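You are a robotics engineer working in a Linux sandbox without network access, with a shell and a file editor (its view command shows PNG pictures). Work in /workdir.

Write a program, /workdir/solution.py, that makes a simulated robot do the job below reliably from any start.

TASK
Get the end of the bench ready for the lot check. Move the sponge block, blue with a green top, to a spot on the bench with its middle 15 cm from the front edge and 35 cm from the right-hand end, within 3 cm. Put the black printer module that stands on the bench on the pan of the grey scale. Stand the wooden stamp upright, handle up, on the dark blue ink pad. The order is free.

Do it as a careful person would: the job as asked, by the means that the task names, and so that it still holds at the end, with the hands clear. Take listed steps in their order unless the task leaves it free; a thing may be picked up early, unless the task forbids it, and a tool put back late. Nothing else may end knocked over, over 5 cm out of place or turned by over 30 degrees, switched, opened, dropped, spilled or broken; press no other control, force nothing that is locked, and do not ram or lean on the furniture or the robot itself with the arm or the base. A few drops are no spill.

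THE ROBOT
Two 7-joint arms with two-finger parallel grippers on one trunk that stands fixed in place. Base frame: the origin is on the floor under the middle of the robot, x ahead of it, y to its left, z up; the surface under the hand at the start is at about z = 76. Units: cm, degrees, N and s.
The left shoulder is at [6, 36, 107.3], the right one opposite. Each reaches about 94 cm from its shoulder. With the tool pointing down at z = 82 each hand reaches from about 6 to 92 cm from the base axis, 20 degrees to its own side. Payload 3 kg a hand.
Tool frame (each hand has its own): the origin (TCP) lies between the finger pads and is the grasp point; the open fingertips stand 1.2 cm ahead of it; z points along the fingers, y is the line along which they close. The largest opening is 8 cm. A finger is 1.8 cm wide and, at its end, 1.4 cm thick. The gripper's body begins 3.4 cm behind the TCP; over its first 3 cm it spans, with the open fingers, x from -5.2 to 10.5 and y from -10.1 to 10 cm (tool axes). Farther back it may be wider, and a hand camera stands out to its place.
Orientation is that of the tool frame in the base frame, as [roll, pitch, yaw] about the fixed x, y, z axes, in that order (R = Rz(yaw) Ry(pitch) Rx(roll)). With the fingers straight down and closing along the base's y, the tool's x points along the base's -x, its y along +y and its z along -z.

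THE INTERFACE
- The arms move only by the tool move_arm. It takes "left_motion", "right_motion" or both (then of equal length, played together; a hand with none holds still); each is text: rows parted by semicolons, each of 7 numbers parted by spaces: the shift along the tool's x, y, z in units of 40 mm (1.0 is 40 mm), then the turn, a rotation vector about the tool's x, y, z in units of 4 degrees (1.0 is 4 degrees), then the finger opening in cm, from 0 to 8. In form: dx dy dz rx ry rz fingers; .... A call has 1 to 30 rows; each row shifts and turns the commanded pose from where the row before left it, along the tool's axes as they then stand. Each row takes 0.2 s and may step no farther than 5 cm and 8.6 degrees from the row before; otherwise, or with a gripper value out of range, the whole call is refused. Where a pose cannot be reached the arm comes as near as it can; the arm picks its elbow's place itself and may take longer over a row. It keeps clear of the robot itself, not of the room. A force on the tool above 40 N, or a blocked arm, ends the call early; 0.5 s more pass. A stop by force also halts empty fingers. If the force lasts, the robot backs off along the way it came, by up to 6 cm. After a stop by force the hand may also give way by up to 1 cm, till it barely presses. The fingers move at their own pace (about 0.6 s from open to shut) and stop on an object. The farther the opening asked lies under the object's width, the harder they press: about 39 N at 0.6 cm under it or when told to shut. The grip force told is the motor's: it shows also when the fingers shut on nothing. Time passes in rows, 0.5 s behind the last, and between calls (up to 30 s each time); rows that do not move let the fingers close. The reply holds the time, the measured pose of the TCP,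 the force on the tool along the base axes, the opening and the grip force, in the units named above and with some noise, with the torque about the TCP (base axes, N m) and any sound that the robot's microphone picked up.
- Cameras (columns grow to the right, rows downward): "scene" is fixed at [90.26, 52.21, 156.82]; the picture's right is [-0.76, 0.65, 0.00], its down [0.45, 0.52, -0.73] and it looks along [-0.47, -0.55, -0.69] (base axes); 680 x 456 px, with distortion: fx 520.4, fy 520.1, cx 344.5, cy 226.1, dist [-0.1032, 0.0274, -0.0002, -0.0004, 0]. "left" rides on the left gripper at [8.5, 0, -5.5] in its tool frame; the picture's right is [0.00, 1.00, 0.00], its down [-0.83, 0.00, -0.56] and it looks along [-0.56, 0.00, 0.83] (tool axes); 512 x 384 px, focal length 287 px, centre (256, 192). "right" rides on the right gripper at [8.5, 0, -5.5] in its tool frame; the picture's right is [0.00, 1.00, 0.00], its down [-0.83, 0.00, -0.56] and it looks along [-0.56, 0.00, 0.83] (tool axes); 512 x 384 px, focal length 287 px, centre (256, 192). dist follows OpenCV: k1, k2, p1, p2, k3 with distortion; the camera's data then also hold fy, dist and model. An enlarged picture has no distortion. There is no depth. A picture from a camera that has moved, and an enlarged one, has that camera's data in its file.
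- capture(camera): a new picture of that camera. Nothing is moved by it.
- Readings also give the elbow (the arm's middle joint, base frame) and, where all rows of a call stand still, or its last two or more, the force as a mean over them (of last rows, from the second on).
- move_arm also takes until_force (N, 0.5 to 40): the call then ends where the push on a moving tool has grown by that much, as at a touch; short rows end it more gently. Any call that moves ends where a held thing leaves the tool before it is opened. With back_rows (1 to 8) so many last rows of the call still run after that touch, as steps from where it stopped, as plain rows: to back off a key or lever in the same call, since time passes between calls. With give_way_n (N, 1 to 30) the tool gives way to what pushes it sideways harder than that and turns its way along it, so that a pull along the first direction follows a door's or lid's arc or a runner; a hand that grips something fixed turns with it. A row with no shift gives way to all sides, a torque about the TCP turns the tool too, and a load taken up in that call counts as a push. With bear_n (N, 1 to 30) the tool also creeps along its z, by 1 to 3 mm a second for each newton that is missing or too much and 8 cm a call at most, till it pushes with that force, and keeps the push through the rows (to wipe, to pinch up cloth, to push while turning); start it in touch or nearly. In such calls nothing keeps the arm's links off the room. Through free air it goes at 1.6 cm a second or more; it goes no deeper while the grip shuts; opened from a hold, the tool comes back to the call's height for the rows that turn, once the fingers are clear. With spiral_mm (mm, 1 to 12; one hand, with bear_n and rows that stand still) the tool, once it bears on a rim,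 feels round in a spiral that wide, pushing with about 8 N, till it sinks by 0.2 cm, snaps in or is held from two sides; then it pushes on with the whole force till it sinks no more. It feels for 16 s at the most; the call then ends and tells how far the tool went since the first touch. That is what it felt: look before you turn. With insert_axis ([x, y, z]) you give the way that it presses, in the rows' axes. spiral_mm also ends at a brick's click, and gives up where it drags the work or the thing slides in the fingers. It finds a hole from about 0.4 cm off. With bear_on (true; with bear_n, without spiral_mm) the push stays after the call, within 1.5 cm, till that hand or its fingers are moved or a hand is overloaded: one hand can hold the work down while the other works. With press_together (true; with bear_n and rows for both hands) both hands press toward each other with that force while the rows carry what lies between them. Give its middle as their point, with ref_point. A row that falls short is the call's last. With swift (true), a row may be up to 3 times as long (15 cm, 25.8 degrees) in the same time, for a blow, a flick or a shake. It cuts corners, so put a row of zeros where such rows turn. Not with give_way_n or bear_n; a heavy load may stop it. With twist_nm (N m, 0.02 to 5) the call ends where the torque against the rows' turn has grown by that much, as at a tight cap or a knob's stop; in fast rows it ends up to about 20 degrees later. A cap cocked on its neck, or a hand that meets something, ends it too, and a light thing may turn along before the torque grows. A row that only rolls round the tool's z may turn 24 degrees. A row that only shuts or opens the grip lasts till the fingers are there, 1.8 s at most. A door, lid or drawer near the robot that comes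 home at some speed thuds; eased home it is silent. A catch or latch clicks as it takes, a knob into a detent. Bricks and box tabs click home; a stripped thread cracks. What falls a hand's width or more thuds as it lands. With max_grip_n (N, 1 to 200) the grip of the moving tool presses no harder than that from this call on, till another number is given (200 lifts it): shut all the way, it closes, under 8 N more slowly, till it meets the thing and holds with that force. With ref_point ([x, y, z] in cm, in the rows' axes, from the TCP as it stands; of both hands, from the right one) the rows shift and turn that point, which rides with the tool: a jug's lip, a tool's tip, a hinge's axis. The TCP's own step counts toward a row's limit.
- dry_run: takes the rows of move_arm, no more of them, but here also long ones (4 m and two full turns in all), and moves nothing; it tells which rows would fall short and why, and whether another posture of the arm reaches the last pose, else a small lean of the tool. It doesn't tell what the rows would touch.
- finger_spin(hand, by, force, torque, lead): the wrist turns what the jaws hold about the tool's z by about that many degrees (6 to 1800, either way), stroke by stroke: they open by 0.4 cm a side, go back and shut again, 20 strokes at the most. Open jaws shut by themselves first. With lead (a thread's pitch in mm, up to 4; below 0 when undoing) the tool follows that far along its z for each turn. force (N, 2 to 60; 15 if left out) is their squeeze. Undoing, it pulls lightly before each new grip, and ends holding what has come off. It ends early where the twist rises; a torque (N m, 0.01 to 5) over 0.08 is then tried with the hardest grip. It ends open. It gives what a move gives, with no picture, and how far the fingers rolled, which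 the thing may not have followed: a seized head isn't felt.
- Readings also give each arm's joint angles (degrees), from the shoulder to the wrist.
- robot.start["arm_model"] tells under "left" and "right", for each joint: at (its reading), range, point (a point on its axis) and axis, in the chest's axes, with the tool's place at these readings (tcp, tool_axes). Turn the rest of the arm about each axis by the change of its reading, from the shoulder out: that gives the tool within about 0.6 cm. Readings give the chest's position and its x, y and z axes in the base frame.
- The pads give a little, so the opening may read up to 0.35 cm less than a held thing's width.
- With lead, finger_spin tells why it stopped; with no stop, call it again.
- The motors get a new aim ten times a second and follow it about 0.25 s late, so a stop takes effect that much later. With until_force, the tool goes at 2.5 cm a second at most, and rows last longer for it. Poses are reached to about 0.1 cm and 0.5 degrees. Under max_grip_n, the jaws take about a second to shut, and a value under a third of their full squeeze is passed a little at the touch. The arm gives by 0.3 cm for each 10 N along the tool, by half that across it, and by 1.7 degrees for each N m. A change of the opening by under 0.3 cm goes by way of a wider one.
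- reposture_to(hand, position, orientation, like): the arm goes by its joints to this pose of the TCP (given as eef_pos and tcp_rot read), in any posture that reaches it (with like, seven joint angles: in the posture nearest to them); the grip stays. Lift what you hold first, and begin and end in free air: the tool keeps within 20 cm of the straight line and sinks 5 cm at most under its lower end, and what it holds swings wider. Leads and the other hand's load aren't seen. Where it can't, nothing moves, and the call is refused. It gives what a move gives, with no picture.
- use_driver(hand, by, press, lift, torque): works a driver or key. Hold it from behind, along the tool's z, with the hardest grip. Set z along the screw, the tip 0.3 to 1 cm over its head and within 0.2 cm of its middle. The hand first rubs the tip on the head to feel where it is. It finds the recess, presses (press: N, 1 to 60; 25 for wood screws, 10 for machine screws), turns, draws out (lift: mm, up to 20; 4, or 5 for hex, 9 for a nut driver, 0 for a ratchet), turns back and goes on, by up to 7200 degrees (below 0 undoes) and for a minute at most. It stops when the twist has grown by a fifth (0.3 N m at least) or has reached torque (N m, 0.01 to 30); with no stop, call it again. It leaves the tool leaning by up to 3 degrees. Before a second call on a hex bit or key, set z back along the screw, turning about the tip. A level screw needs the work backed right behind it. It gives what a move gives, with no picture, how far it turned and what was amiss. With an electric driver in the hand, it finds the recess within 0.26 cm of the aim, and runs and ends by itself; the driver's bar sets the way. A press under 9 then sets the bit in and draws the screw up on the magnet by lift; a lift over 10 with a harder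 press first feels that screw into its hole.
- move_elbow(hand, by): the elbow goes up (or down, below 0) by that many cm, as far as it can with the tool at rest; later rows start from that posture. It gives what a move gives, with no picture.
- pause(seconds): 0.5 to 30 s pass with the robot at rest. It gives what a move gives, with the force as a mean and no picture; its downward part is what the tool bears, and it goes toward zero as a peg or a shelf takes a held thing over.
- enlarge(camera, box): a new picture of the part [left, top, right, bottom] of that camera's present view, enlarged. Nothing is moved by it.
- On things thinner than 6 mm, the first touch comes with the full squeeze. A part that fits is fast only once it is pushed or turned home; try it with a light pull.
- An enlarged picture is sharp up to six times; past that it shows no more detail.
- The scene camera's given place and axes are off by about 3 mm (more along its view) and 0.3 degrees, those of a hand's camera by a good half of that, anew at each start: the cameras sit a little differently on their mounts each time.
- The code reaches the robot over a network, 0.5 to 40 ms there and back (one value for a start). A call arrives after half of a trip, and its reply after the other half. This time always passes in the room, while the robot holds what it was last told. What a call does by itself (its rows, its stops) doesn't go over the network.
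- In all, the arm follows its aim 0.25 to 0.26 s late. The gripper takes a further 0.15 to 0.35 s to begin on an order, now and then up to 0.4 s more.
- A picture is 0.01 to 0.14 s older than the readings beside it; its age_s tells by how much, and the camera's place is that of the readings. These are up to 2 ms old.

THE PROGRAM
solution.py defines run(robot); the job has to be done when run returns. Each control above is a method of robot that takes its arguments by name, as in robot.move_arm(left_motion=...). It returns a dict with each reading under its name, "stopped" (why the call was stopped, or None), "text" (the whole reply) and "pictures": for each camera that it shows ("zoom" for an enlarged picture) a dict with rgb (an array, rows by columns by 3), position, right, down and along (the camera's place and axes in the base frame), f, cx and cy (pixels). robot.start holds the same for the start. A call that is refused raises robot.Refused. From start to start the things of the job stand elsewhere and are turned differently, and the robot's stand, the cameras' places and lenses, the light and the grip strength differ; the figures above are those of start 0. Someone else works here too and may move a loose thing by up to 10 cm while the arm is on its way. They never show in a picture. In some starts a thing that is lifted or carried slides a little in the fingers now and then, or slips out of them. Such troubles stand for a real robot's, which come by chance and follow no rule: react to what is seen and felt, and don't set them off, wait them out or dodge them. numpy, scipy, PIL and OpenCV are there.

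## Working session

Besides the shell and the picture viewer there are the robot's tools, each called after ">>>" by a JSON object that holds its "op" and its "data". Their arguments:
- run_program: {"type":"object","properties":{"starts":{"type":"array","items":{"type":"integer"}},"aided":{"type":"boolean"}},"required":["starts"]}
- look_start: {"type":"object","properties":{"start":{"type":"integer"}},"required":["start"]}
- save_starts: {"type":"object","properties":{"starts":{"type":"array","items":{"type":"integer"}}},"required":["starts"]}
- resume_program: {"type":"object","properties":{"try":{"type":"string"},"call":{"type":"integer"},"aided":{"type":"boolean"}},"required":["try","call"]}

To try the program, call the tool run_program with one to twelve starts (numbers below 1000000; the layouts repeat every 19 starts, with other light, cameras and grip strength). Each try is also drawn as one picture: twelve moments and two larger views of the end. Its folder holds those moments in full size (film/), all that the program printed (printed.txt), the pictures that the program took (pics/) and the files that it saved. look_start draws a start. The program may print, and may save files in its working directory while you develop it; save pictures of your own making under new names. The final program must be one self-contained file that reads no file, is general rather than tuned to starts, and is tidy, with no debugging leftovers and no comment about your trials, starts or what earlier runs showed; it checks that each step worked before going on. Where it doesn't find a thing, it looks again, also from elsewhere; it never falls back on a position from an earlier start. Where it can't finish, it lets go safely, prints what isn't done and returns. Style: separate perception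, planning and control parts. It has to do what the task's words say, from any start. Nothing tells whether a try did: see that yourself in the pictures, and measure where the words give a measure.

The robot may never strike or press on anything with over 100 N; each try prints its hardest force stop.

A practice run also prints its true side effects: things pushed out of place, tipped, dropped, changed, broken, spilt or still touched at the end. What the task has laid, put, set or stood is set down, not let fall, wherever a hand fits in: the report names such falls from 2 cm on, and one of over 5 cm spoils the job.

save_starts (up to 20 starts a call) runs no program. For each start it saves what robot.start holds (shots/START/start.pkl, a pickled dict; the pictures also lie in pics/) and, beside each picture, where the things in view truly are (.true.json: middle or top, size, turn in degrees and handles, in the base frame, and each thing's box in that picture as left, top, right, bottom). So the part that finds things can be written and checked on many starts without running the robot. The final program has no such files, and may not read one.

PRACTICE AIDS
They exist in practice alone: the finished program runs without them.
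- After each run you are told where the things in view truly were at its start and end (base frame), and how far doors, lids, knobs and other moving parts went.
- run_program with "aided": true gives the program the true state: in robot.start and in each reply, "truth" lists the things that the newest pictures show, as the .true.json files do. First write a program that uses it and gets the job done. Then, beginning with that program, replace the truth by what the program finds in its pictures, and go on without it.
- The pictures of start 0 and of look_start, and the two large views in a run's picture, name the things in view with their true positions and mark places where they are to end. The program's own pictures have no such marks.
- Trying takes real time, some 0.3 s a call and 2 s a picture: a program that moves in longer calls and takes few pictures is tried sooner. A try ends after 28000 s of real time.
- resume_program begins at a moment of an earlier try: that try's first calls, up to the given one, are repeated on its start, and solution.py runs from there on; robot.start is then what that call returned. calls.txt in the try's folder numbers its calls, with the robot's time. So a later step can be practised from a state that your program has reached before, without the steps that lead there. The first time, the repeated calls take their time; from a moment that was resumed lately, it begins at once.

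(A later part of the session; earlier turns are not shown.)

>>> {"op": "run_program", "data": {"starts": [23,24,25,26,27,28,29,30,31,33,34,36], "aided": true}}

```text
start 23: the program ran to its end; ended at 195 s after 87 calls; force stops 0; side effects: none; picture: runs/007_start23/film.png
truly, at the start (base frame, cm): sponge middle [60.5, 20.3, 77.6]; packing end top [55.0, 10.0, 76.0], turned -90.0 degrees; tested printer module middle [42.9, 21.0, 77.6], turned 136.0 degrees; kitchen scale pan top [58.8, -35.0, 77.8], turned -90.0 degrees; rubber stamp middle [79.6, 1.1, 79.9], turned -20.0 degrees; ink pad middle [67.7, -20.0, 76.6], turned 175.0 degrees; spray bottle trigger middle [83.3, 15.4, 98.5], turned to -0.0 degrees (shut 0.0, open 20.0); kitchen scale middle [57.0, -35.0, 76.9], turned -90.0 degrees; kitchen scale tare button middle [48.4, -40.5, 77.9], slid to -0.0 (shut 0.0, open 0.2); spray bottle middle [82.0, 12.0, 89.5], turned -110.0 degrees; anti-static brush middle [67.9, 32.3, 77.0], turned -10.0 degrees; lot card middle [63.0, -2.0, 76.0], turned -86.0 degrees; emergency stop button middle [73.5, 52.0, 83.8], slid to 0.0 (shut 0.0, open 0.7)
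truly, at the end (base frame, cm): sponge middle [33.1, -15.0, 77.6]; packing end top [55.0, 10.0, 76.0], turned -90.0 degrees; tested printer module middle [58.6, -34.9, 79.4], turned 75.0 degrees; kitchen scale pan top [58.8, -35.0, 77.8], turned -90.0 degrees; rubber stamp middle [67.7, -20.2, 81.1], turned -5.0 degrees; ink pad middle [67.7, -20.0, 76.6], turned 175.0 degrees; kitchen scale tare button middle [48.4, -40.5, 77.9], slid to -0.0 (shut 0.0, open 0.2); reject bin middle [53.5, 51.0, 78.7], turned -90.0 degrees
truly, parts that move: spray bottle trigger turns from 0 (shut) to 20 (open) degrees: -0 at the start, -0 to -0 on the way, -0 at the end; kitchen scale tare button slides from 0 (shut) to 2 (open) mm: -0 at the start, -0 to -0 on the way, -0 at the end; emergency stop button slides from 0 (shut) to 7 (open) mm: 0 at the start, 0 to 0 on the way, 0 at the end; lamp switch turns from -11 (shut) to 11 (open) degrees: 11 at the start, 11 to 11 on the way, 11 at the end; belt speed dial turns from -70 (shut) to 70 (open) degrees: 0 at the start, 0 to 0 on the way, 0 at the end
scene {'sponge': [60.5, 20.3, 76.0], 'module': [42.9, 21.0, 76.0], 'stamp': [79.6, 1.1, 76.0], 'pad': [67.7, -20.0, 76.0], 'scale': [57.0, -35.0, 76.0]}
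module width 5.7
module width 5.7
  [26 t=59.0] stopped: stopped in row 13 (right hand): the force on the tool changed by as much as
module touched True -0.01999999999999602
scene {'sponge': [60.5, 20.3, 76.0], 'module': [58.6, -34.9, 77.8], 'stamp': [79.6, 1.1, 76.0], 'pad': [67.7, -20.0, 76.0], 'scale': [57.0, -35.0, 76.0]}
sponge width 5.22
sponge width 5.2
  [50 t=114.7] stopped: stopped in row 14 (left hand): the force on the tool changed by as much as 
sponge touched True -0.12999999999999545
scene {'sponge': [33.1, -15.0, 76.0], 'module': [58.6, -34.9, 77.8], 'stamp': [79.6, 1.1, 76.0], 'pad': [67.7, -20.0, 76.0], 'scale': [57.0, -35.0, 76.0]}
stamp width 3.01
stamp width 3.01
  [74 t=169.7] stopped: stopped in row 14 (right hand): the force on the tool changed by as much as
stamp touched True -0.010000000000005116
scene {'sponge': [33.1, -15.0, 76.0], 'module': [58.6, -34.9, 77.8], 'stamp': [67.7, -20.2, 77.2], 'pad': [67.7, -20.0, 76.0], 'scale': [57.0, -35.0, 76.0]}

start 24: the program ran to its end; ended at 190 s after 85 calls; force stops 0; side effects: none; picture: runs/007_start24/film.png
truly, at the start (base frame, cm): sponge middle [57.7, 8.5, 77.6]; packing end top [65.0, 20.0, 76.0], turned -90.0 degrees; tested printer module middle [37.6, 5.9, 77.6], turned 20.0 degrees; kitchen scale pan top [68.8, -25.0, 77.8], turned -90.0 degrees; rubber stamp middle [86.1, 2.1, 79.9], turned -109.0 degrees; ink pad middle [68.0, -7.3, 76.6], turned -19.0 degrees; kitchen scale tare button middle [58.4, -30.5, 77.9], slid to -0.0 (shut 0.0, open 0.2); kitchen scale middle [67.0, -25.0, 76.9], turned -90.0 degrees; anti-static brush middle [77.8, 42.3, 77.0], turned -10.0 degrees; spray bottle middle [92.0, 22.0, 89.5], turned -110.0 degrees; lot card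 middle [73.0, 8.0, 76.0], turned -86.0 degrees; reject bin middle [63.5, 61.0, 78.7], turned -90.0 degrees; emergency stop button middle [83.5, 62.0, 83.8], slid to 0.0 (shut 0.0, open 0.7)
truly, at the end (base frame, cm): sponge middle [43.2, -5.2, 77.6]; packing end top [65.0, 20.0, 76.0], turned -90.0 degrees; tested printer module middle [68.9, -25.0, 79.4], turned -30.0 degrees; kitchen scale pan top [68.8, -25.0, 77.8], turned -90.0 degrees; rubber stamp middle [68.0, -7.4, 81.1], turned 162.0 degrees; ink pad middle [68.0, -7.3, 76.6], turned -19.0 degrees
truly, parts that move: kitchen scale tare button slides from 0 (shut) to 2 (open) mm: -0 at the start, -0 to -0 on the way, -0 at the end; emergency stop button slides from 0 (shut) to 7 (open) mm: 0 at the start, 0 to 0 on the way, 0 at the end; spray bottle trigger turns from 0 (shut) to 20 (open) degrees: -0 at the start, -0 to -0 on the way, -0 at the end
scene {'sponge': [57.7, 8.5, 76.0], 'module': [37.6, 5.9, 76.0], 'stamp': [86.1, 2.1, 76.0], 'pad': [68.0, -7.3, 76.0], 'scale': [67.0, -25.0, 76.0]}
module width 5.69
module width 5.69
  [24 t=54.5] stopped: stopped in row 12 (right hand): the force on the tool changed by as much as
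module touched True 0.0
scene {'sponge': [57.7, 8.5, 76.0], 'module': [68.9, -25.0, 77.8], 'stamp': [86.1, 2.1, 76.0], 'pad': [68.0, -7.3, 76.0], 'scale': [67.0, -25.0, 76.0]}
sponge width 4.94
sponge width 4.7
  [48 t=108.4] stopped: stopped in row 15 (left hand): the force on the tool changed by as much as 
sponge touched True -0.11999999999999034
scene {'sponge': [43.2, -5.2, 76.0], 'module': [68.9, -25.0, 77.8], 'stamp': [86.1, 2.1, 76.0], 'pad': [68.0, -7.3, 76.0], 'scale': [67.0, -25.0, 76.0]}
stamp width 3.01
stamp width 3.01
  [72 t=163.7] stopped: stopped in row 12 (left hand): the force on the tool changed by as much as 
stamp touched True 0.0
scene {'sponge': [43.2, -5.2, 76.0], 'module': [68.9, -25.0, 77.8], 'stamp': [68.0, -7.4, 77.2], 'pad': [68.0, -7.3, 76.0], 'scale': [67.0, -25.0, 76.0]}

start 25: the program ran to its end; ended at 191 s after 86 calls; force stops 0; side effects: none; picture: runs/007_start25/film.png
truly, at the start (base frame, cm): sponge middle [71.6, 26.4, 77.6]; packing end top [70.0, 25.0, 76.0], turned -90.0 degrees; tested printer module middle [45.0, 18.6, 77.6], turned -162.0 degrees; kitchen scale pan top [73.8, -20.0, 77.8], turned -90.0 degrees; rubber stamp middle [87.3, -5.1, 79.9], turned -120.0 degrees; ink pad middle [61.7, -1.1, 76.6], turned -79.0 degrees; kitchen scale tare button middle [63.4, -25.5, 77.9], slid to -0.0 (shut 0.0, open 0.2); kitchen scale middle [72.0, -20.0, 76.9], turned -90.0 degrees; lot card middle [78.0, 13.0, 76.0], turned -86.0 degrees; anti-static brush middle [82.9, 47.3, 77.0], turned -10.0 degrees
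truly, at the end (base frame, cm): sponge middle [48.2, -0.2, 77.6]; packing end top [70.0, 25.0, 76.0], turned -90.0 degrees; tested printer module middle [73.7, -20.1, 79.4], turned 150.0 degrees; kitchen scale pan top [73.8, -20.0, 77.8], turned -90.0 degrees; rubber stamp middle [61.7, -1.2, 81.1], turned -79.0 degrees; ink pad middle [61.7, -1.1, 76.6], turned -79.0 degrees
truly, parts that move: kitchen scale tare button slides from 0 (shut) to 2 (open) mm: -0 at the start, -0 to -0 on the way, -0 at the end; spray bottle trigger turns from 0 (shut) to 20 (open) degrees: -0 at the start, -0 to -0 on the way, -0 at the end; emergency stop button slides from 0 (shut) to 7 (open) mm: 0 at the start, 0 to 0 on the way, 0 at the end
scene {'sponge': [71.6, 26.4, 76.0], 'module': [45.0, 18.6, 76.0], 'stamp': [87.3, -5.1, 76.0], 'pad': [61.7, -1.1, 76.0], 'scale': [72.0, -20.0, 76.0]}
module width 5.71
module width 5.71
  [25 t=56.4] stopped: stopped in row 13 (right hand): the force on the tool changed by as much as
module touched True 0.010000000000005116
scene {'sponge': [71.6, 26.4, 76.0], 'module': [73.7, -20.1, 77.8], 'stamp': [87.3, -5.1, 76.0], 'pad': [61.7, -1.1, 76.0], 'scale': [72.0, -20.0, 76.0]}
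sponge width 5.23
sponge width 5.23
  [49 t=111.2] stopped: stopped in row 13 (left hand): the force on the tool changed by as much as 
sponge touched True -0.14000000000000057
scene {'sponge': [48.2, -0.2, 76.0], 'module': [73.7, -20.1, 77.8], 'stamp': [87.3, -5.1, 76.0], 'pad': [61.7, -1.1, 76.0], 'scale': [72.0, -20.0, 76.0]}
stamp width 3.0
stamp width 3.0
  [73 t=164.8] stopped: stopped in row 12 (right hand): the force on the tool changed by as much as
stamp touched True 0.01999999999999602
scene {'sponge': [48.2, -0.2, 76.0], 'module': [73.7, -20.1, 77.8], 'stamp': [61.7, -1.2, 77.2], 'pad': [61.7, -1.1, 76.0], 'scale': [72.0, -20.0, 76.0]}

start 26: the program ran to its end; ended at 245 s after 109 calls; force stops 0; side effects: none; picture: runs/007_start26/film.png
truly, at the start (base frame, cm): sponge middle [64.2, 32.1, 77.6]; packing end top [55.0, 20.0, 76.0], turned -90.0 degrees; tested printer module middle [36.2, 24.8, 77.6], turned -80.0 degrees; kitchen scale pan top [58.8, -25.0, 77.8], turned -90.0 degrees; rubber stamp middle [84.0, -8.2, 79.9], turned 91.0 degrees; ink pad middle [74.5, -1.7, 76.6], turned -177.0 degrees; spray bottle trigger middle [83.3, 25.4, 98.5], turned to -0.0 degrees (shut 0.0, open 20.0); spray bottle middle [82.0, 22.0, 89.5], turned -110.0 degrees; anti-static brush middle [67.9, 42.3, 77.0], turned -10.0 degrees; kitchen scale middle [57.0, -25.0, 76.9], turned -90.0 degrees; lot card middle [63.0, 8.0, 76.0], turned -86.0 degrees; kitchen scale tare button middle [48.4, -30.5, 77.9], slid to -0.0 (shut 0.0, open 0.2); reject bin middle [53.5, 61.0, 78.7], turned -90.0 degrees
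truly, at the end (base frame, cm): sponge middle [33.2, -5.0, 77.6]; packing end top [55.0, 20.0, 76.0], turned -90.0 degrees; tested printer module middle [58.8, -24.8, 79.6], turned -150.0 degrees; kitchen scale pan top [58.8, -25.0, 77.8], turned -90.0 degrees; rubber stamp middle [74.5, -1.5, 81.1], turned -179.0 degrees; ink pad middle [74.5, -1.7, 76.6], turned -177.0 degrees; reject bin middle [53.5, 61.0, 78.7], turned -90.0 degrees
truly, parts that move: spray bottle trigger turns from 0 (shut) to 20 (open) degrees: -0 at the start, -0 to -0 on the way, -0 at the end; kitchen scale tare button slides from 0 (shut) to 2 (open) mm: -0 at the start, -0 to -0 on the way, -0 at the end
scene {'sponge': [64.2, 32.1, 76.0], 'module': [36.2, 24.8, 76.0], 'stamp': [84.0, -8.2, 76.0], 'pad': [74.5, -1.7, 76.0], 'scale': [57.0, -25.0, 76.0]}
module width 5.74
  [22 t=48.0] stopped: stopped in row 8 (right hand): the held thing left the tool; the commanded 
setback: module stopped in row 8 (right hand): the held thing left the tool; the commanded pose is now the measured one 2.73
scene {'sponge': [64.2, 32.1, 76.0], 'module': [38.2, 22.7, 75.1], 'stamp': [84.0, -8.2, 76.0], 'pad': [74.5, -1.7, 76.0], 'scale': [57.0, -25.0, 76.0]}
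module width 5.55
module width 5.55
  [48 t=107.7] stopped: stopped in row 22 (right hand): the force on the tool changed by as much as
module touched True -0.9000000000000057
scene {'sponge': [64.2, 32.1, 76.0], 'module': [58.8, -24.8, 76.9], 'stamp': [84.0, -8.2, 76.0], 'pad': [74.5, -1.7, 76.0], 'scale': [57.0, -25.0, 76.0]}
sponge width 5.09
sponge width 4.52
  [72 t=163.0] stopped: stopped in row 13 (left hand): the force on the tool changed by as much as 
sponge touched True -0.10999999999999943
scene {'sponge': [33.2, -5.0, 76.0], 'module': [58.8, -24.8, 76.9], 'stamp': [84.0, -8.2, 76.0], 'pad': [74.5, -1.7, 76.0], 'scale': [57.0, -25.0, 76.0]}
stamp width 3.01
stamp width 3.01
  [96 t=218.6] stopped: stopped in row 10 (right hand): the force on the tool changed by as much as
stamp touched True 0.37000000000000455
scene {'sponge': [33.2, -5.0, 76.0], 'module': [58.8, -24.8, 76.9], 'stamp': [74.5, -1.5, 77.2], 'pad': [74.5, -1.7, 76.0], 'scale': [57.0, -25.0, 76.0]}

start 27: the program ran to its end; ended at 194 s after 86 calls; force stops 0; side effects: none; picture: runs/007_start27/film.png
truly, at the start (base frame, cm): sponge middle [55.5, 33.8, 77.6]; packing end top [55.0, 20.0, 76.0], turned -90.0 degrees; tested printer module middle [58.7, 22.3, 77.6], turned -77.0 degrees; kitchen scale pan top [58.8, -25.0, 77.8], turned -90.0 degrees; rubber stamp middle [80.6, -1.6, 79.9], turned -134.0 degrees; ink pad middle [47.3, -7.3, 76.6], turned 126.0 degrees; kitchen scale middle [57.0, -25.0, 76.9], turned -90.0 degrees; kitchen scale tare button middle [48.4, -30.5, 77.9], slid to -0.0 (shut 0.0, open 0.2); spray bottle trigger middle [83.3, 25.4, 98.5], turned to -0.0 degrees (shut 0.0, open 20.0); anti-static brush middle [67.8, 42.3, 77.0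], turned -10.0 degrees; lot card middle [63.0, 8.0, 76.0], turned -86.0 degrees; spray bottle middle [82.0, 22.0, 89.5], turned -110.0 degrees; reject bin middle [53.5, 61.0, 78.7], turned -90.0 degrees
truly, at the end (base frame, cm): sponge middle [33.0, -4.9, 77.6]; packing end top [55.0, 20.0, 76.0], turned -90.0 degrees; tested printer module middle [59.1, -25.1, 79.4], turned -105.0 degrees; kitchen scale pan top [58.8, -25.0, 77.8], turned -90.0 degrees; rubber stamp middle [47.2, -7.1, 81.1], turned -54.0 degrees; ink pad middle [47.3, -7.3, 76.6], turned 126.0 degrees; reject bin middle [53.5, 61.0, 78.7], turned -90.0 degrees
truly, parts that move: kitchen scale tare button slides from 0 (shut) to 2 (open) mm: -0 at the start, -0 to -0 on the way, -0 at the end; spray bottle trigger turns from 0 (shut) to 20 (open) degrees: -0 at the start, -0 to -0 on the way, -0 at the end; emergency stop button slides from 0 (shut) to 7 (open) mm: 0 at the start, 0 to 0 on the way, 0 at the end; lamp switch turns from -11 (shut) to 11 (open) degrees: 11 at the start, 11 to 11 on the way, 11 at the end; belt speed dial turns from -70 (shut) to 70 (open) degrees: 0 at the start, 0 to 0 on the way, 0 at the end; board belt switch turns from -11 (shut) to 11 (open) degrees: -11 at the start, -11 to -11 on the way, -11 at the end
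scene {'sponge': [55.5, 33.8, 76.0], 'module': [58.7, 22.3, 76.0], 'stamp': [80.6, -1.6, 76.0], 'pad': [47.3, -7.3, 76.0], 'scale': [57.0, -25.0, 76.0]}
module width 5.73
module width 5.73
  [25 t=56.9] stopped: stopped in row 14 (right hand): the force on the tool changed by as much as
module touched True -0.01999999999999602
scene {'sponge': [55.5, 33.8, 76.0], 'module': [59.1, -25.1, 77.8], 'stamp': [80.6, -1.6, 76.0], 'pad': [47.3, -7.3, 76.0], 'scale': [57.0, -25.0, 76.0]}
sponge width 5.16
sponge width 5.18
  [49 t=111.6] stopped: stopped in row 15 (left hand): the force on the tool changed by as much as 
sponge touched True -0.13999999999998636
scene {'sponge': [33.0, -4.9, 76.0], 'module': [59.1, -25.1, 77.8], 'stamp': [80.6, -1.6, 76.0], 'pad': [47.3, -7.3, 76.0], 'scale': [57.0, -25.0, 76.0]}
stamp width 3.02
stamp width 3.02
  [73 t=167.2] stopped: stopped in row 14 (right hand): the force on the tool changed by as much as
stamp touched True -0.020000000000024443
scene {'sponge': [33.0, -4.9, 76.0], 'module': [59.1, -25.1, 77.8], 'stamp': [47.2, -7.1, 77.2], 'pad': [47.3, -7.3, 76.0], 'scale': [57.0, -25.0, 76.0]}

start 28: the program ran to its end; ended at 190 s after 86 calls; force stops 0; side effects: none; picture: runs/007_start28/film.png
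truly, at the start (base frame, cm): sponge middle [60.0, 45.4, 77.6]; packing end top [60.0, 25.0, 76.0], turned -90.0 degrees; tested printer module middle [43.9, 25.8, 77.6], turned 11.0 degrees; kitchen scale pan top [63.8, -20.0, 77.8], turned -90.0 degrees; rubber stamp middle [71.0, 1.7, 79.9], turned -89.0 degrees; ink pad middle [48.9, 14.2, 76.6], turned 55.0 degrees; kitchen scale middle [62.0, -20.0, 76.9], turned -90.0 degrees; kitchen scale tare button middle [53.4, -25.5, 77.9], slid to -0.0 (shut 0.0, open 0.2); lot card middle [68.0, 13.0, 76.0], turned -86.0 degrees; spray bottle trigger middle [88.3, 30.4, 98.5], turned to -0.0 degrees (shut 0.0, open 20.0); anti-static brush middle [72.9, 47.3, 77.0], turned -10.0 degrees
truly, at the end (base frame, cm): sponge middle [38.0, 0.0, 77.6]; packing end top [60.0, 25.0, 76.0], turned -90.0 degrees; tested printer module middle [63.8, -19.8, 79.4], turned -29.0 degrees; kitchen scale pan top [63.8, -20.0, 77.8], turned -90.0 degrees; rubber stamp middle [48.9, 14.2, 81.1], turned -125.0 degrees; ink pad middle [48.9, 14.2, 76.6], turned 55.0 degrees
truly, parts that move: kitchen scale tare button slides from 0 (shut) to 2 (open) mm: -0 at the start, -0 to -0 on the way, -0 at the end; spray bottle trigger turns from 0 (shut) to 20 (open) degrees: -0 at the start, -0 to -0 on the way, -0 at the end; emergency stop button slides from 0 (shut) to 7 (open) mm: 0 at the start, 0 to 0 on the way, 0 at the end; lamp switch turns from -11 (shut) to 11 (open) degrees: 11 at the start, 11 to 11 on the way, 11 at the end; belt speed dial turns from -70 (shut) to 70 (open) degrees: 0 at the start, 0 to 0 on the way, 0 at the end; board belt switch turns from -11 (shut) to 11 (open) degrees: -11 at the start, -11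 to -11 on the way, -11 at the end; work belt switch turns from -11 (shut) to 11 (open) degrees: -11 at the start, -11 to -11 on the way, -11 at the end
scene {'sponge': [60.0, 45.4, 76.0], 'module': [43.9, 25.8, 76.0], 'stamp': [71.0, 1.7, 76.0], 'pad': [48.9, 14.2, 76.0], 'scale': [62.0, -20.0, 76.0]}
module width 5.73
module width 5.73
  [25 t=55.8] stopped: stopped in row 12 (right hand): the force on the tool changed by as much as
module touched True -0.009999999999990905
scene {'sponge': [60.0, 45.4, 76.0], 'module': [63.8, -19.8, 77.8], 'stamp': [71.0, 1.7, 76.0], 'pad': [48.9, 14.2, 76.0], 'scale': [62.0, -20.0, 76.0]}
sponge width 5.28
sponge width 5.28
  [49 t=110.2] stopped: stopped in row 14 (left hand): the force on the tool changed by as much as 
sponge touched True -0.09000000000000341
scene {'sponge': [38.0, 0.0, 76.0], 'module': [63.8, -19.8, 77.8], 'stamp': [71.0, 1.7, 76.0], 'pad': [48.9, 14.2, 76.0], 'scale': [62.0, -20.0, 76.0]}
stamp width 3.04
stamp width 3.04
  [73 t=164.4] stopped: stopped in row 12 (left hand): the force on the tool changed by as much as 
stamp touched True -1.4210854715202004e-14
scene {'sponge': [38.0, 0.0, 76.0], 'module': [63.8, -19.8, 77.8], 'stamp': [48.9, 14.2, 77.2], 'pad': [48.9, 14.2, 76.0], 'scale': [62.0, -20.0, 76.0]}

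start 29: the program ran to its end; ended at 193 s after 86 calls; force stops 0; side effects: none; picture: runs/007_start29/film.png
truly, at the start (base frame, cm): sponge middle [48.9, 25.0, 77.6]; packing end top [65.0, 25.0, 76.0], turned -90.0 degrees; tested printer module middle [38.8, 12.2, 77.6], turned 164.0 degrees; kitchen scale pan top [68.8, -20.0, 77.8], turned -90.0 degrees; rubber stamp middle [82.0, -4.1, 79.9], turned 64.0 degrees; ink pad middle [68.0, 0.7, 76.6], turned 5.0 degrees; kitchen scale tare button middle [58.4, -25.5, 77.9], slid to -0.0 (shut 0.0, open 0.2); kitchen scale middle [67.0, -20.0, 76.9], turned -90.0 degrees; lot card middle [73.0, 13.0, 76.0], turned -86.0 degrees; spray bottle trigger middle [93.3, 30.4, 98.5], turned to -0.0 degrees (shut 0.0, open 20.0); spray bottle middle [92.0, 27.0, 89.5], turned -110.0 degrees; anti-static brush middle [77.9, 47.3, 77.0], turned -10.0 degrees
truly, at the end (base frame, cm): sponge middle [43.0, 0.0, 77.6]; packing end top [65.0, 25.0, 76.0], turned -90.0 degrees; tested printer module middle [68.7, -20.3, 79.4], turned 120.0 degrees; kitchen scale pan top [68.8, -20.0, 77.8], turned -90.0 degrees; rubber stamp middle [67.9, 0.7, 81.1], turned 5.0 degrees; ink pad middle [68.0, 0.7, 76.6], turned 5.0 degrees
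truly, parts that move: kitchen scale tare button slides from 0 (shut) to 2 (open) mm: -0 at the start, -0 to -0 on the way, -0 at the end; spray bottle trigger turns from 0 (shut) to 20 (open) degrees: -0 at the start, -0 to -0 on the way, -0 at the end
scene {'sponge': [48.9, 25.0, 76.0], 'module': [38.8, 12.2, 76.0], 'stamp': [82.0, -4.1, 76.0], 'pad': [68.0, 0.7, 76.0], 'scale': [67.0, -20.0, 76.0]}
module width 5.74
module width 5.74
  [24 t=55.6] stopped: stopped in row 15 (right hand): the force on the tool changed by as much as
module touched True 1.4210854715202004e-14
scene {'sponge': [48.9, 25.0, 76.0], 'module': [68.7, -20.3, 77.8], 'stamp': [82.0, -4.1, 76.0], 'pad': [68.0, 0.7, 76.0], 'scale': [67.0, -20.0, 76.0]}
sponge width 5.11
sponge width 5.11
  [49 t=111.7] stopped: stopped in row 13 (right hand): the force on the tool changed by as much as
sponge touched True -0.0799999999999983
scene {'sponge': [43.0, 0.0, 76.0], 'module': [68.7, -20.3, 77.8], 'stamp': [82.0, -4.1, 76.0], 'pad': [68.0, 0.7, 76.0], 'scale': [67.0, -20.0, 76.0]}
stamp width 3.0
stamp width 3.0
  [73 t=167.3] stopped: stopped in row 14 (right hand): the force on the tool changed by as much as
stamp touched True -0.010000000000019327
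scene {'sponge': [43.0, 0.0, 76.0], 'module': [68.7, -20.3, 77.8], 'stamp': [67.9, 0.7, 77.2], 'pad': [68.0, 0.7, 76.0], 'scale': [67.0, -20.0, 76.0]}

start 30: the program ran to its end; ended at 196 s after 86 calls; force stops 0; side effects: none; picture: runs/007_start30/film.png
truly, at the start (base frame, cm): sponge middle [50.5, 38.8, 77.6]; packing end top [55.0, 20.0, 76.0], turned -90.0 degrees; tested printer module middle [48.9, 15.8, 77.6], turned -72.0 degrees; kitchen scale pan top [58.8, -25.0, 77.8], turned -90.0 degrees; rubber stamp middle [77.3, -9.3, 79.9], turned -175.0 degrees; ink pad middle [47.7, -3.1, 76.6], turned 73.0 degrees; spray bottle trigger middle [83.3, 25.4, 98.5], turned to -0.0 degrees (shut 0.0, open 20.0); lot card middle [63.0, 8.0, 76.0], turned -86.0 degrees; spray bottle middle [82.0, 22.0, 89.5], turned -110.0 degrees; anti-static brush middle [67.9, 42.3, 77.0], turned -10.0 degrees; kitchen scale tare button middle [48.4, -30.5, 77.9], slid to -0.0 (shut 0.0, open 0.2); kitchen scale middle [57.0, -25.0, 76.9], turned -90.0 degrees; reject bin middle [53.5, 61.0, 78.7], turned -90.0 degrees; emergency stop button middle [73.5, 62.0, 83.8], slid to 0.0 (shut 0.0, open 0.7)
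truly, at the end (base frame, cm): sponge middle [33.0, -5.0, 77.6]; packing end top [55.0, 20.0, 76.0], turned -90.0 degrees; tested printer module middle [58.6, -25.2, 79.4], turned -120.0 degrees; kitchen scale pan top [58.8, -25.0, 77.8], turned -90.0 degrees; rubber stamp middle [47.8, -3.1, 81.1], turned -107.0 degrees; ink pad middle [47.7, -3.1, 76.6], turned 73.0 degrees; reject bin middle [53.5, 61.0, 78.7], turned -90.0 degrees
truly, parts that move: spray bottle trigger turns from 0 (shut) to 20 (open) degrees: -0 at the start, -0 to -0 on the way, -0 at the end; kitchen scale tare button slides from 0 (shut) to 2 (open) mm: -0 at the start, -0 to -0 on the way, -0 at the end; emergency stop button slides from 0 (shut) to 7 (open) mm: 0 at the start, 0 to 0 on the way, 0 at the end; belt speed dial turns from -70 (shut) to 70 (open) degrees: 0 at the start, 0 to 0 on the way, 0 at the end; board belt switch turns from -11 (shut) to 11 (open) degrees: -11 at the start, -11 to -11 on the way, -11 at the end; work belt switch turns from -11 (shut) to 11 (open) degrees: -11 at the start, -11 to -11 on the way, -11 at the end
scene {'sponge': [50.5, 38.8, 76.0], 'module': [48.9, 15.8, 76.0], 'stamp': [77.3, -9.3, 76.0], 'pad': [47.7, -3.1, 76.0], 'scale': [57.0, -25.0, 76.0]}
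module width 5.74
module width 5.74
  [25 t=57.1] stopped: stopped in row 13 (right hand): the force on the tool changed by as much as
module touched True 1.4210854715202004e-14
scene {'sponge': [50.5, 38.8, 76.0], 'module': [58.6, -25.2, 77.8], 'stamp': [77.3, -9.3, 76.0], 'pad': [47.7, -3.1, 76.0], 'scale': [57.0, -25.0, 76.0]}
sponge width 5.28
sponge width 5.28
  [49 t=113.0] stopped: stopped in row 13 (left hand): the force on the tool changed by as much as 
sponge touched True -0.1500000000000199
scene {'sponge': [33.0, -5.0, 76.0], 'module': [58.6, -25.2, 77.8], 'stamp': [77.3, -9.3, 76.0], 'pad': [47.7, -3.1, 76.0], 'scale': [57.0, -25.0, 76.0]}
stamp width 3.01
stamp width 3.01
  [73 t=169.4] stopped: stopped in row 11 (right hand): the force on the tool changed by as much as
stamp touched True 0.009999999999990905
scene {'sponge': [33.0, -5.0, 76.0], 'module': [58.6, -25.2, 77.8], 'stamp': [47.8, -3.1, 77.2], 'pad': [47.7, -3.1, 76.0], 'scale': [57.0, -25.0, 76.0]}

start 31: the program ran to its end; ended at 246 s after 109 calls; force stops 0; side effects: none; picture: runs/007_start31/film.png
truly, at the start (base frame, cm): sponge middle [58.4, 33.8, 77.6]; packing end top [65.0, 20.0, 76.0], turned -90.0 degrees; tested printer module middle [47.8, 22.1, 77.6], turned 49.0 degrees; kitchen scale pan top [68.8, -25.0, 77.8], turned -90.0 degrees; rubber stamp middle [91.1, 9.5, 79.9], turned -169.0 degrees; ink pad middle [59.8, -1.5, 76.6], turned 95.0 degrees; kitchen scale tare button middle [58.4, -30.5, 77.9], slid to -0.0 (shut 0.0, open 0.2); kitchen scale middle [67.0, -25.0, 76.9], turned -90.0 degrees; anti-static brush middle [77.9, 42.3, 77.0], turned -10.0 degrees; lot card middle [73.0, 8.0, 76.0], turned -86.0 degrees; spray bottle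 trigger middle [93.3, 25.4, 98.5], turned to -0.0 degrees (shut 0.0, open 20.0); spray bottle middle [92.0, 22.0, 89.5], turned -110.0 degrees; reject bin middle [63.5, 61.0, 78.7], turned -90.0 degrees; emergency stop button middle [83.5, 62.0, 83.8], slid to 0.0 (shut 0.0, open 0.7)
truly, at the end (base frame, cm): sponge middle [43.1, -5.1, 77.6]; packing end top [65.0, 20.0, 76.0], turned -90.0 degrees; tested printer module middle [68.8, -25.2, 79.6], turned 0.0 degrees; kitchen scale pan top [68.8, -25.0, 77.8], turned -90.0 degrees; rubber stamp middle [59.8, -1.4, 81.1], turned -115.0 degrees; ink pad middle [59.8, -1.5, 76.6], turned 95.0 degrees
truly, parts that move: kitchen scale tare button slides from 0 (shut) to 2 (open) mm: -0 at the start, -0 to -0 on the way, -0 at the end; spray bottle trigger turns from 0 (shut) to 20 (open) degrees: -0 at the start, -0 to -0 on the way, -0 at the end; emergency stop button slides from 0 (shut) to 7 (open) mm: 0 at the start, 0 to 0 on the way, 0 at the end; lamp switch turns from -11 (shut) to 11 (open) degrees: 11 at the start, 11 to 11 on the way, 11 at the end; belt speed dial turns from -70 (shut) to 70 (open) degrees: 0 at the start, 0 to 0 on the way, 0 at the end
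scene {'sponge': [58.4, 33.8, 76.0], 'module': [47.8, 22.1, 76.0], 'stamp': [91.1, 9.5, 76.0], 'pad': [59.8, -1.5, 76.0], 'scale': [67.0, -25.0, 76.0]}
module width 5.71
  [22 t=48.4] stopped: stopped in row 9 (right hand): the held thing left the tool; the commanded 
setback: module stopped in row 9 (right hand): the held thing left the tool; the commanded pose is now the measured one 1.98
scene {'sponge': [58.4, 33.8, 76.0], 'module': [49.4, 18.1, 75.1], 'stamp': [91.1, 9.5, 76.0], 'pad': [59.8, -1.5, 76.0], 'scale': [67.0, -25.0, 76.0]}
module width 5.57
module width 5.57
  [47 t=106.8] stopped: stopped in row 22 (right hand): the force on the tool changed by as much as
module touched True -0.8900000000000006
scene {'sponge': [58.4, 33.8, 76.0], 'module': [68.8, -25.2, 76.9], 'stamp': [91.1, 9.5, 76.0], 'pad': [59.8, -1.5, 76.0], 'scale': [67.0, -25.0, 76.0]}
sponge width 5.35
sponge width 5.35
  [71 t=161.5] stopped: stopped in row 15 (left hand): the force on the tool changed by as much as 
sponge touched True -0.10000000000000853
scene {'sponge': [43.1, -5.1, 76.0], 'module': [68.8, -25.2, 76.9], 'stamp': [91.1, 9.5, 76.0], 'pad': [59.8, -1.5, 76.0], 'scale': [67.0, -25.0, 76.0]}
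stamp width 3.0
stamp width 3.0
  [96 t=218.5] stopped: stopped in row 13 (left hand): the force on the tool changed by as much as 
stamp touched True -0.010000000000005116
scene {'sponge': [43.1, -5.1, 76.0], 'module': [68.8, -25.2, 76.9], 'stamp': [59.8, -1.4, 77.2], 'pad': [59.8, -1.5, 76.0], 'scale': [67.0, -25.0, 76.0]}

start 33: the program ran to its end; ended at 195 s after 87 calls; force stops 0; side effects: none; picture: runs/007_start33/film.png
truly, at the start (base frame, cm): sponge middle [67.0, 24.2, 77.6]; packing end top [65.0, 20.0, 76.0], turned -90.0 degrees; tested printer module middle [54.6, 23.6, 77.6], turned 103.0 degrees; kitchen scale pan top [68.8, -25.0, 77.8], turned -90.0 degrees; rubber stamp middle [85.2, 1.3, 79.9], turned -159.0 degrees; ink pad middle [58.4, -8.5, 76.6], turned 51.0 degrees; kitchen scale tare button middle [58.4, -30.5, 77.9], slid to -0.0 (shut 0.0, open 0.2); kitchen scale middle [67.0, -25.0, 76.9], turned -90.0 degrees; anti-static brush middle [77.9, 42.3, 77.0], turned -10.0 degrees; lot card middle [73.0, 8.0, 76.0], turned -86.0 degrees; reject bin middle [63.5, 61.0, 78.7], turned -90.0 degrees; spray bottle middle [92.0, 22.0, 89.5], turned -110.0 degrees
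truly, at the end (base frame, cm): sponge middle [43.0, -4.9, 77.6]; packing end top [65.0, 20.0, 76.0], turned -90.0 degrees; tested printer module middle [68.9, -24.8, 79.4], turned 60.0 degrees; kitchen scale pan top [68.8, -25.0, 77.8], turned -90.0 degrees; rubber stamp middle [58.4, -8.7, 81.1], turned -128.0 degrees; ink pad middle [58.4, -8.5, 76.6], turned 51.0 degrees
truly, parts that move: kitchen scale tare button slides from 0 (shut) to 2 (open) mm: -0 at the start, -0 to -0 on the way, -0 at the end; spray bottle trigger turns from 0 (shut) to 20 (open) degrees: -0 at the start, -0 to -0 on the way, -0 at the end
scene {'sponge': [67.0, 24.2, 76.0], 'module': [54.6, 23.6, 76.0], 'stamp': [85.2, 1.3, 76.0], 'pad': [58.4, -8.5, 76.0], 'scale': [67.0, -25.0, 76.0]}
module width 5.72
module width 5.72
  [25 t=56.6] stopped: stopped in row 13 (right hand): the force on the tool changed by as much as
module touched True -0.009999999999990905
scene {'sponge': [67.0, 24.2, 76.0], 'module': [68.9, -24.8, 77.8], 'stamp': [85.2, 1.3, 76.0], 'pad': [58.4, -8.5, 76.0], 'scale': [67.0, -25.0, 76.0]}
sponge width 5.13
sponge width 5.13
  [49 t=111.4] stopped: stopped in row 14 (left hand): the force on the tool changed by as much as 
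sponge touched True -0.11999999999999034
scene {'sponge': [43.0, -4.9, 76.0], 'module': [68.9, -24.8, 77.8], 'stamp': [85.2, 1.3, 76.0], 'pad': [58.4, -8.5, 76.0], 'scale': [67.0, -25.0, 76.0]}
stamp width 3.02
stamp width 3.01
  [74 t=168.4] stopped: stopped in row 14 (left hand): the force on the tool changed by as much as 
stamp touched True 0.009999999999990905
scene {'sponge': [43.0, -4.9, 76.0], 'module': [68.9, -24.8, 77.8], 'stamp': [58.4, -8.7, 77.2], 'pad': [58.4, -8.5, 76.0], 'scale': [67.0, -25.0, 76.0]}

start 34: the program ran to its end; ended at 190 s after 86 calls; force stops 0; side effects: none; picture: runs/007_start34/film.png
truly, at the start (base frame, cm): sponge middle [73.7, 28.2, 77.6]; packing end top [65.0, 25.0, 76.0], turned -90.0 degrees; tested printer module middle [37.6, 15.7, 77.6], turned -168.0 degrees; kitchen scale pan top [68.8, -20.0, 77.8], turned -90.0 degrees; rubber stamp middle [73.0, -5.4, 79.9], turned 34.0 degrees; ink pad middle [58.1, 2.8, 76.6], turned 29.0 degrees; kitchen scale tare button middle [58.4, -25.5, 77.9], slid to -0.0 (shut 0.0, open 0.2); kitchen scale middle [67.0, -20.0, 76.9], turned -90.0 degrees; spray bottle trigger middle [93.3, 30.4, 98.5], turned to -0.0 degrees (shut 0.0, open 20.0); anti-static brush middle [77.9, 47.3, 77.0], turned -10.0 degrees; lot card middle [73.0, 13.0, 76.0], turned -86.0 degrees; spray bottle middle [92.0, 27.0, 89.5], turned -110.0 degrees; reject bin middle [63.5, 66.0, 78.7], turned -90.0 degrees
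truly, at the end (base frame, cm): sponge middle [42.9, 0.2, 77.6]; packing end top [65.0, 25.0, 76.0], turned -90.0 degrees; tested printer module middle [68.7, -19.9, 79.4], turned 135.0 degrees; kitchen scale pan top [68.8, -20.0, 77.8], turned -90.0 degrees; rubber stamp middle [58.1, 2.7, 81.1], turned 29.0 degrees; ink pad middle [58.1, 2.8, 76.6], turned 29.0 degrees
truly, parts that move: kitchen scale tare button slides from 0 (shut) to 2 (open) mm: -0 at the start, -0 to -0 on the way, -0 at the end; spray bottle trigger turns from 0 (shut) to 20 (open) degrees: -0 at the start, -0 to -0 on the way, -0 at the end; emergency stop button slides from 0 (shut) to 7 (open) mm: 0 at the start, 0 to 0 on the way, 0 at the end
scene {'sponge': [73.7, 28.2, 76.0], 'module': [37.6, 15.7, 76.0], 'stamp': [73.0, -5.4, 76.0], 'pad': [58.1, 2.8, 76.0], 'scale': [67.0, -20.0, 76.0]}
module width 5.72
module width 5.72
  [24 t=54.4] stopped: stopped in row 13 (right hand): the force on the tool changed by as much as
module touched True -0.029999999999986926
scene {'sponge': [73.7, 28.2, 76.0], 'module': [68.7, -19.9, 77.8], 'stamp': [73.0, -5.4, 76.0], 'pad': [58.1, 2.8, 76.0], 'scale': [67.0, -20.0, 76.0]}
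sponge width 5.33
sponge width 5.2
  [48 t=109.4] stopped: stopped in row 13 (left hand): the force on the tool changed by as much as 
sponge touched True -0.0799999999999983
scene {'sponge': [42.9, 0.2, 76.0], 'module': [68.7, -19.9, 77.8], 'stamp': [73.0, -5.4, 76.0], 'pad': [58.1, 2.8, 76.0], 'scale': [67.0, -20.0, 76.0]}
stamp width 3.01
stamp width 3.01
  [73 t=164.0] stopped: stopped in row 13 (left hand): the force on the tool changed by as much as 
stamp touched True -1.4210854715202004e-14
scene {'sponge': [42.9, 0.2, 76.0], 'module': [68.7, -19.9, 77.8], 'stamp': [58.1, 2.7, 77.2], 'pad': [58.1, 2.8, 76.0], 'scale': [67.0, -20.0, 76.0]}

start 36: the program ran to its end; ended at 197 s after 86 calls; force stops 0; side effects: none; picture: runs/007_start36/film.png
truly, at the start (base frame, cm): sponge middle [50.1, 32.3, 77.6]; packing end top [65.0, 20.0, 76.0], turned -90.0 degrees; tested printer module middle [39.2, 14.2, 77.6], turned 42.0 degrees; kitchen scale pan top [68.8, -25.0, 77.8], turned -90.0 degrees; rubber stamp middle [60.6, -8.4, 79.9], turned 7.0 degrees; ink pad middle [57.3, 1.8, 76.6], turned -88.0 degrees; kitchen scale tare button middle [58.4, -30.5, 77.9], slid to -0.0 (shut 0.0, open 0.2); kitchen scale middle [67.0, -25.0, 76.9], turned -90.0 degrees; spray bottle trigger middle [93.3, 25.4, 98.5], turned to -0.0 degrees (shut 0.0, open 20.0); lot card middle [73.0, 8.0, 76.0], turned -86.0 degrees; spray bottle middle [92.0, 22.0, 89.5], turned -110.0 degrees; anti-static brush middle [77.9, 42.3, 77.0], turned -10.0 degrees
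truly, at the end (base frame, cm): sponge middle [43.0, -4.8, 77.6]; packing end top [65.0, 20.0, 76.0], turned -90.0 degrees; tested printer module middle [68.8, -24.8, 79.4], turned -15.0 degrees; kitchen scale pan top [68.8, -25.0, 77.8], turned -90.0 degrees; rubber stamp middle [57.4, 1.8, 81.1], turned 91.0 degrees; ink pad middle [57.3, 1.8, 76.6], turned -88.0 degrees
truly, parts that move: kitchen scale tare button slides from 0 (shut) to 2 (open) mm: -0 at the start, -0 to -0 on the way, -0 at the end; spray bottle trigger turns from 0 (shut) to 20 (open) degrees: -0 at the start, -0 to -0 on the way, -0 at the end; emergency stop button slides from 0 (shut) to 7 (open) mm: 0 at the start, 0 to 0 on the way, 0 at the end
scene {'sponge': [50.1, 32.3, 76.0], 'module': [39.2, 14.2, 76.0], 'stamp': [60.6, -8.4, 76.0], 'pad': [57.3, 1.8, 76.0], 'scale': [67.0, -25.0, 76.0]}
module width 5.72
module width 5.72
  [25 t=60.0] stopped: stopped in row 12 (right hand): the force on the tool changed by as much as
module touched True 0.030000000000001137
scene {'sponge': [50.1, 32.3, 76.0], 'module': [68.8, -24.8, 77.8], 'stamp': [60.6, -8.4, 76.0], 'pad': [57.3, 1.8, 76.0], 'scale': [67.0, -25.0, 76.0]}
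sponge width 5.29
sponge width 5.29
  [49 t=114.3] stopped: stopped in row 14 (left hand): the force on the tool changed by as much as 
sponge touched True -0.10000000000000853
scene {'sponge': [43.0, -4.8, 76.0], 'module': [68.8, -24.8, 77.8], 'stamp': [60.6, -8.4, 76.0], 'pad': [57.3, 1.8, 76.0], 'scale': [67.0, -25.0, 76.0]}
stamp width 3.0
stamp width 2.98
  [73 t=170.2] stopped: stopped in row 13 (right hand): the force on the tool changed by as much as
stamp touched True -0.010000000000005116
scene {'sponge': [43.0, -4.8, 76.0], 'module': [68.8, -24.8, 77.8], 'stamp': [57.4, 1.8, 77.2], 'pad': [57.3, 1.8, 76.0], 'scale': [67.0, -25.0, 76.0]}
```

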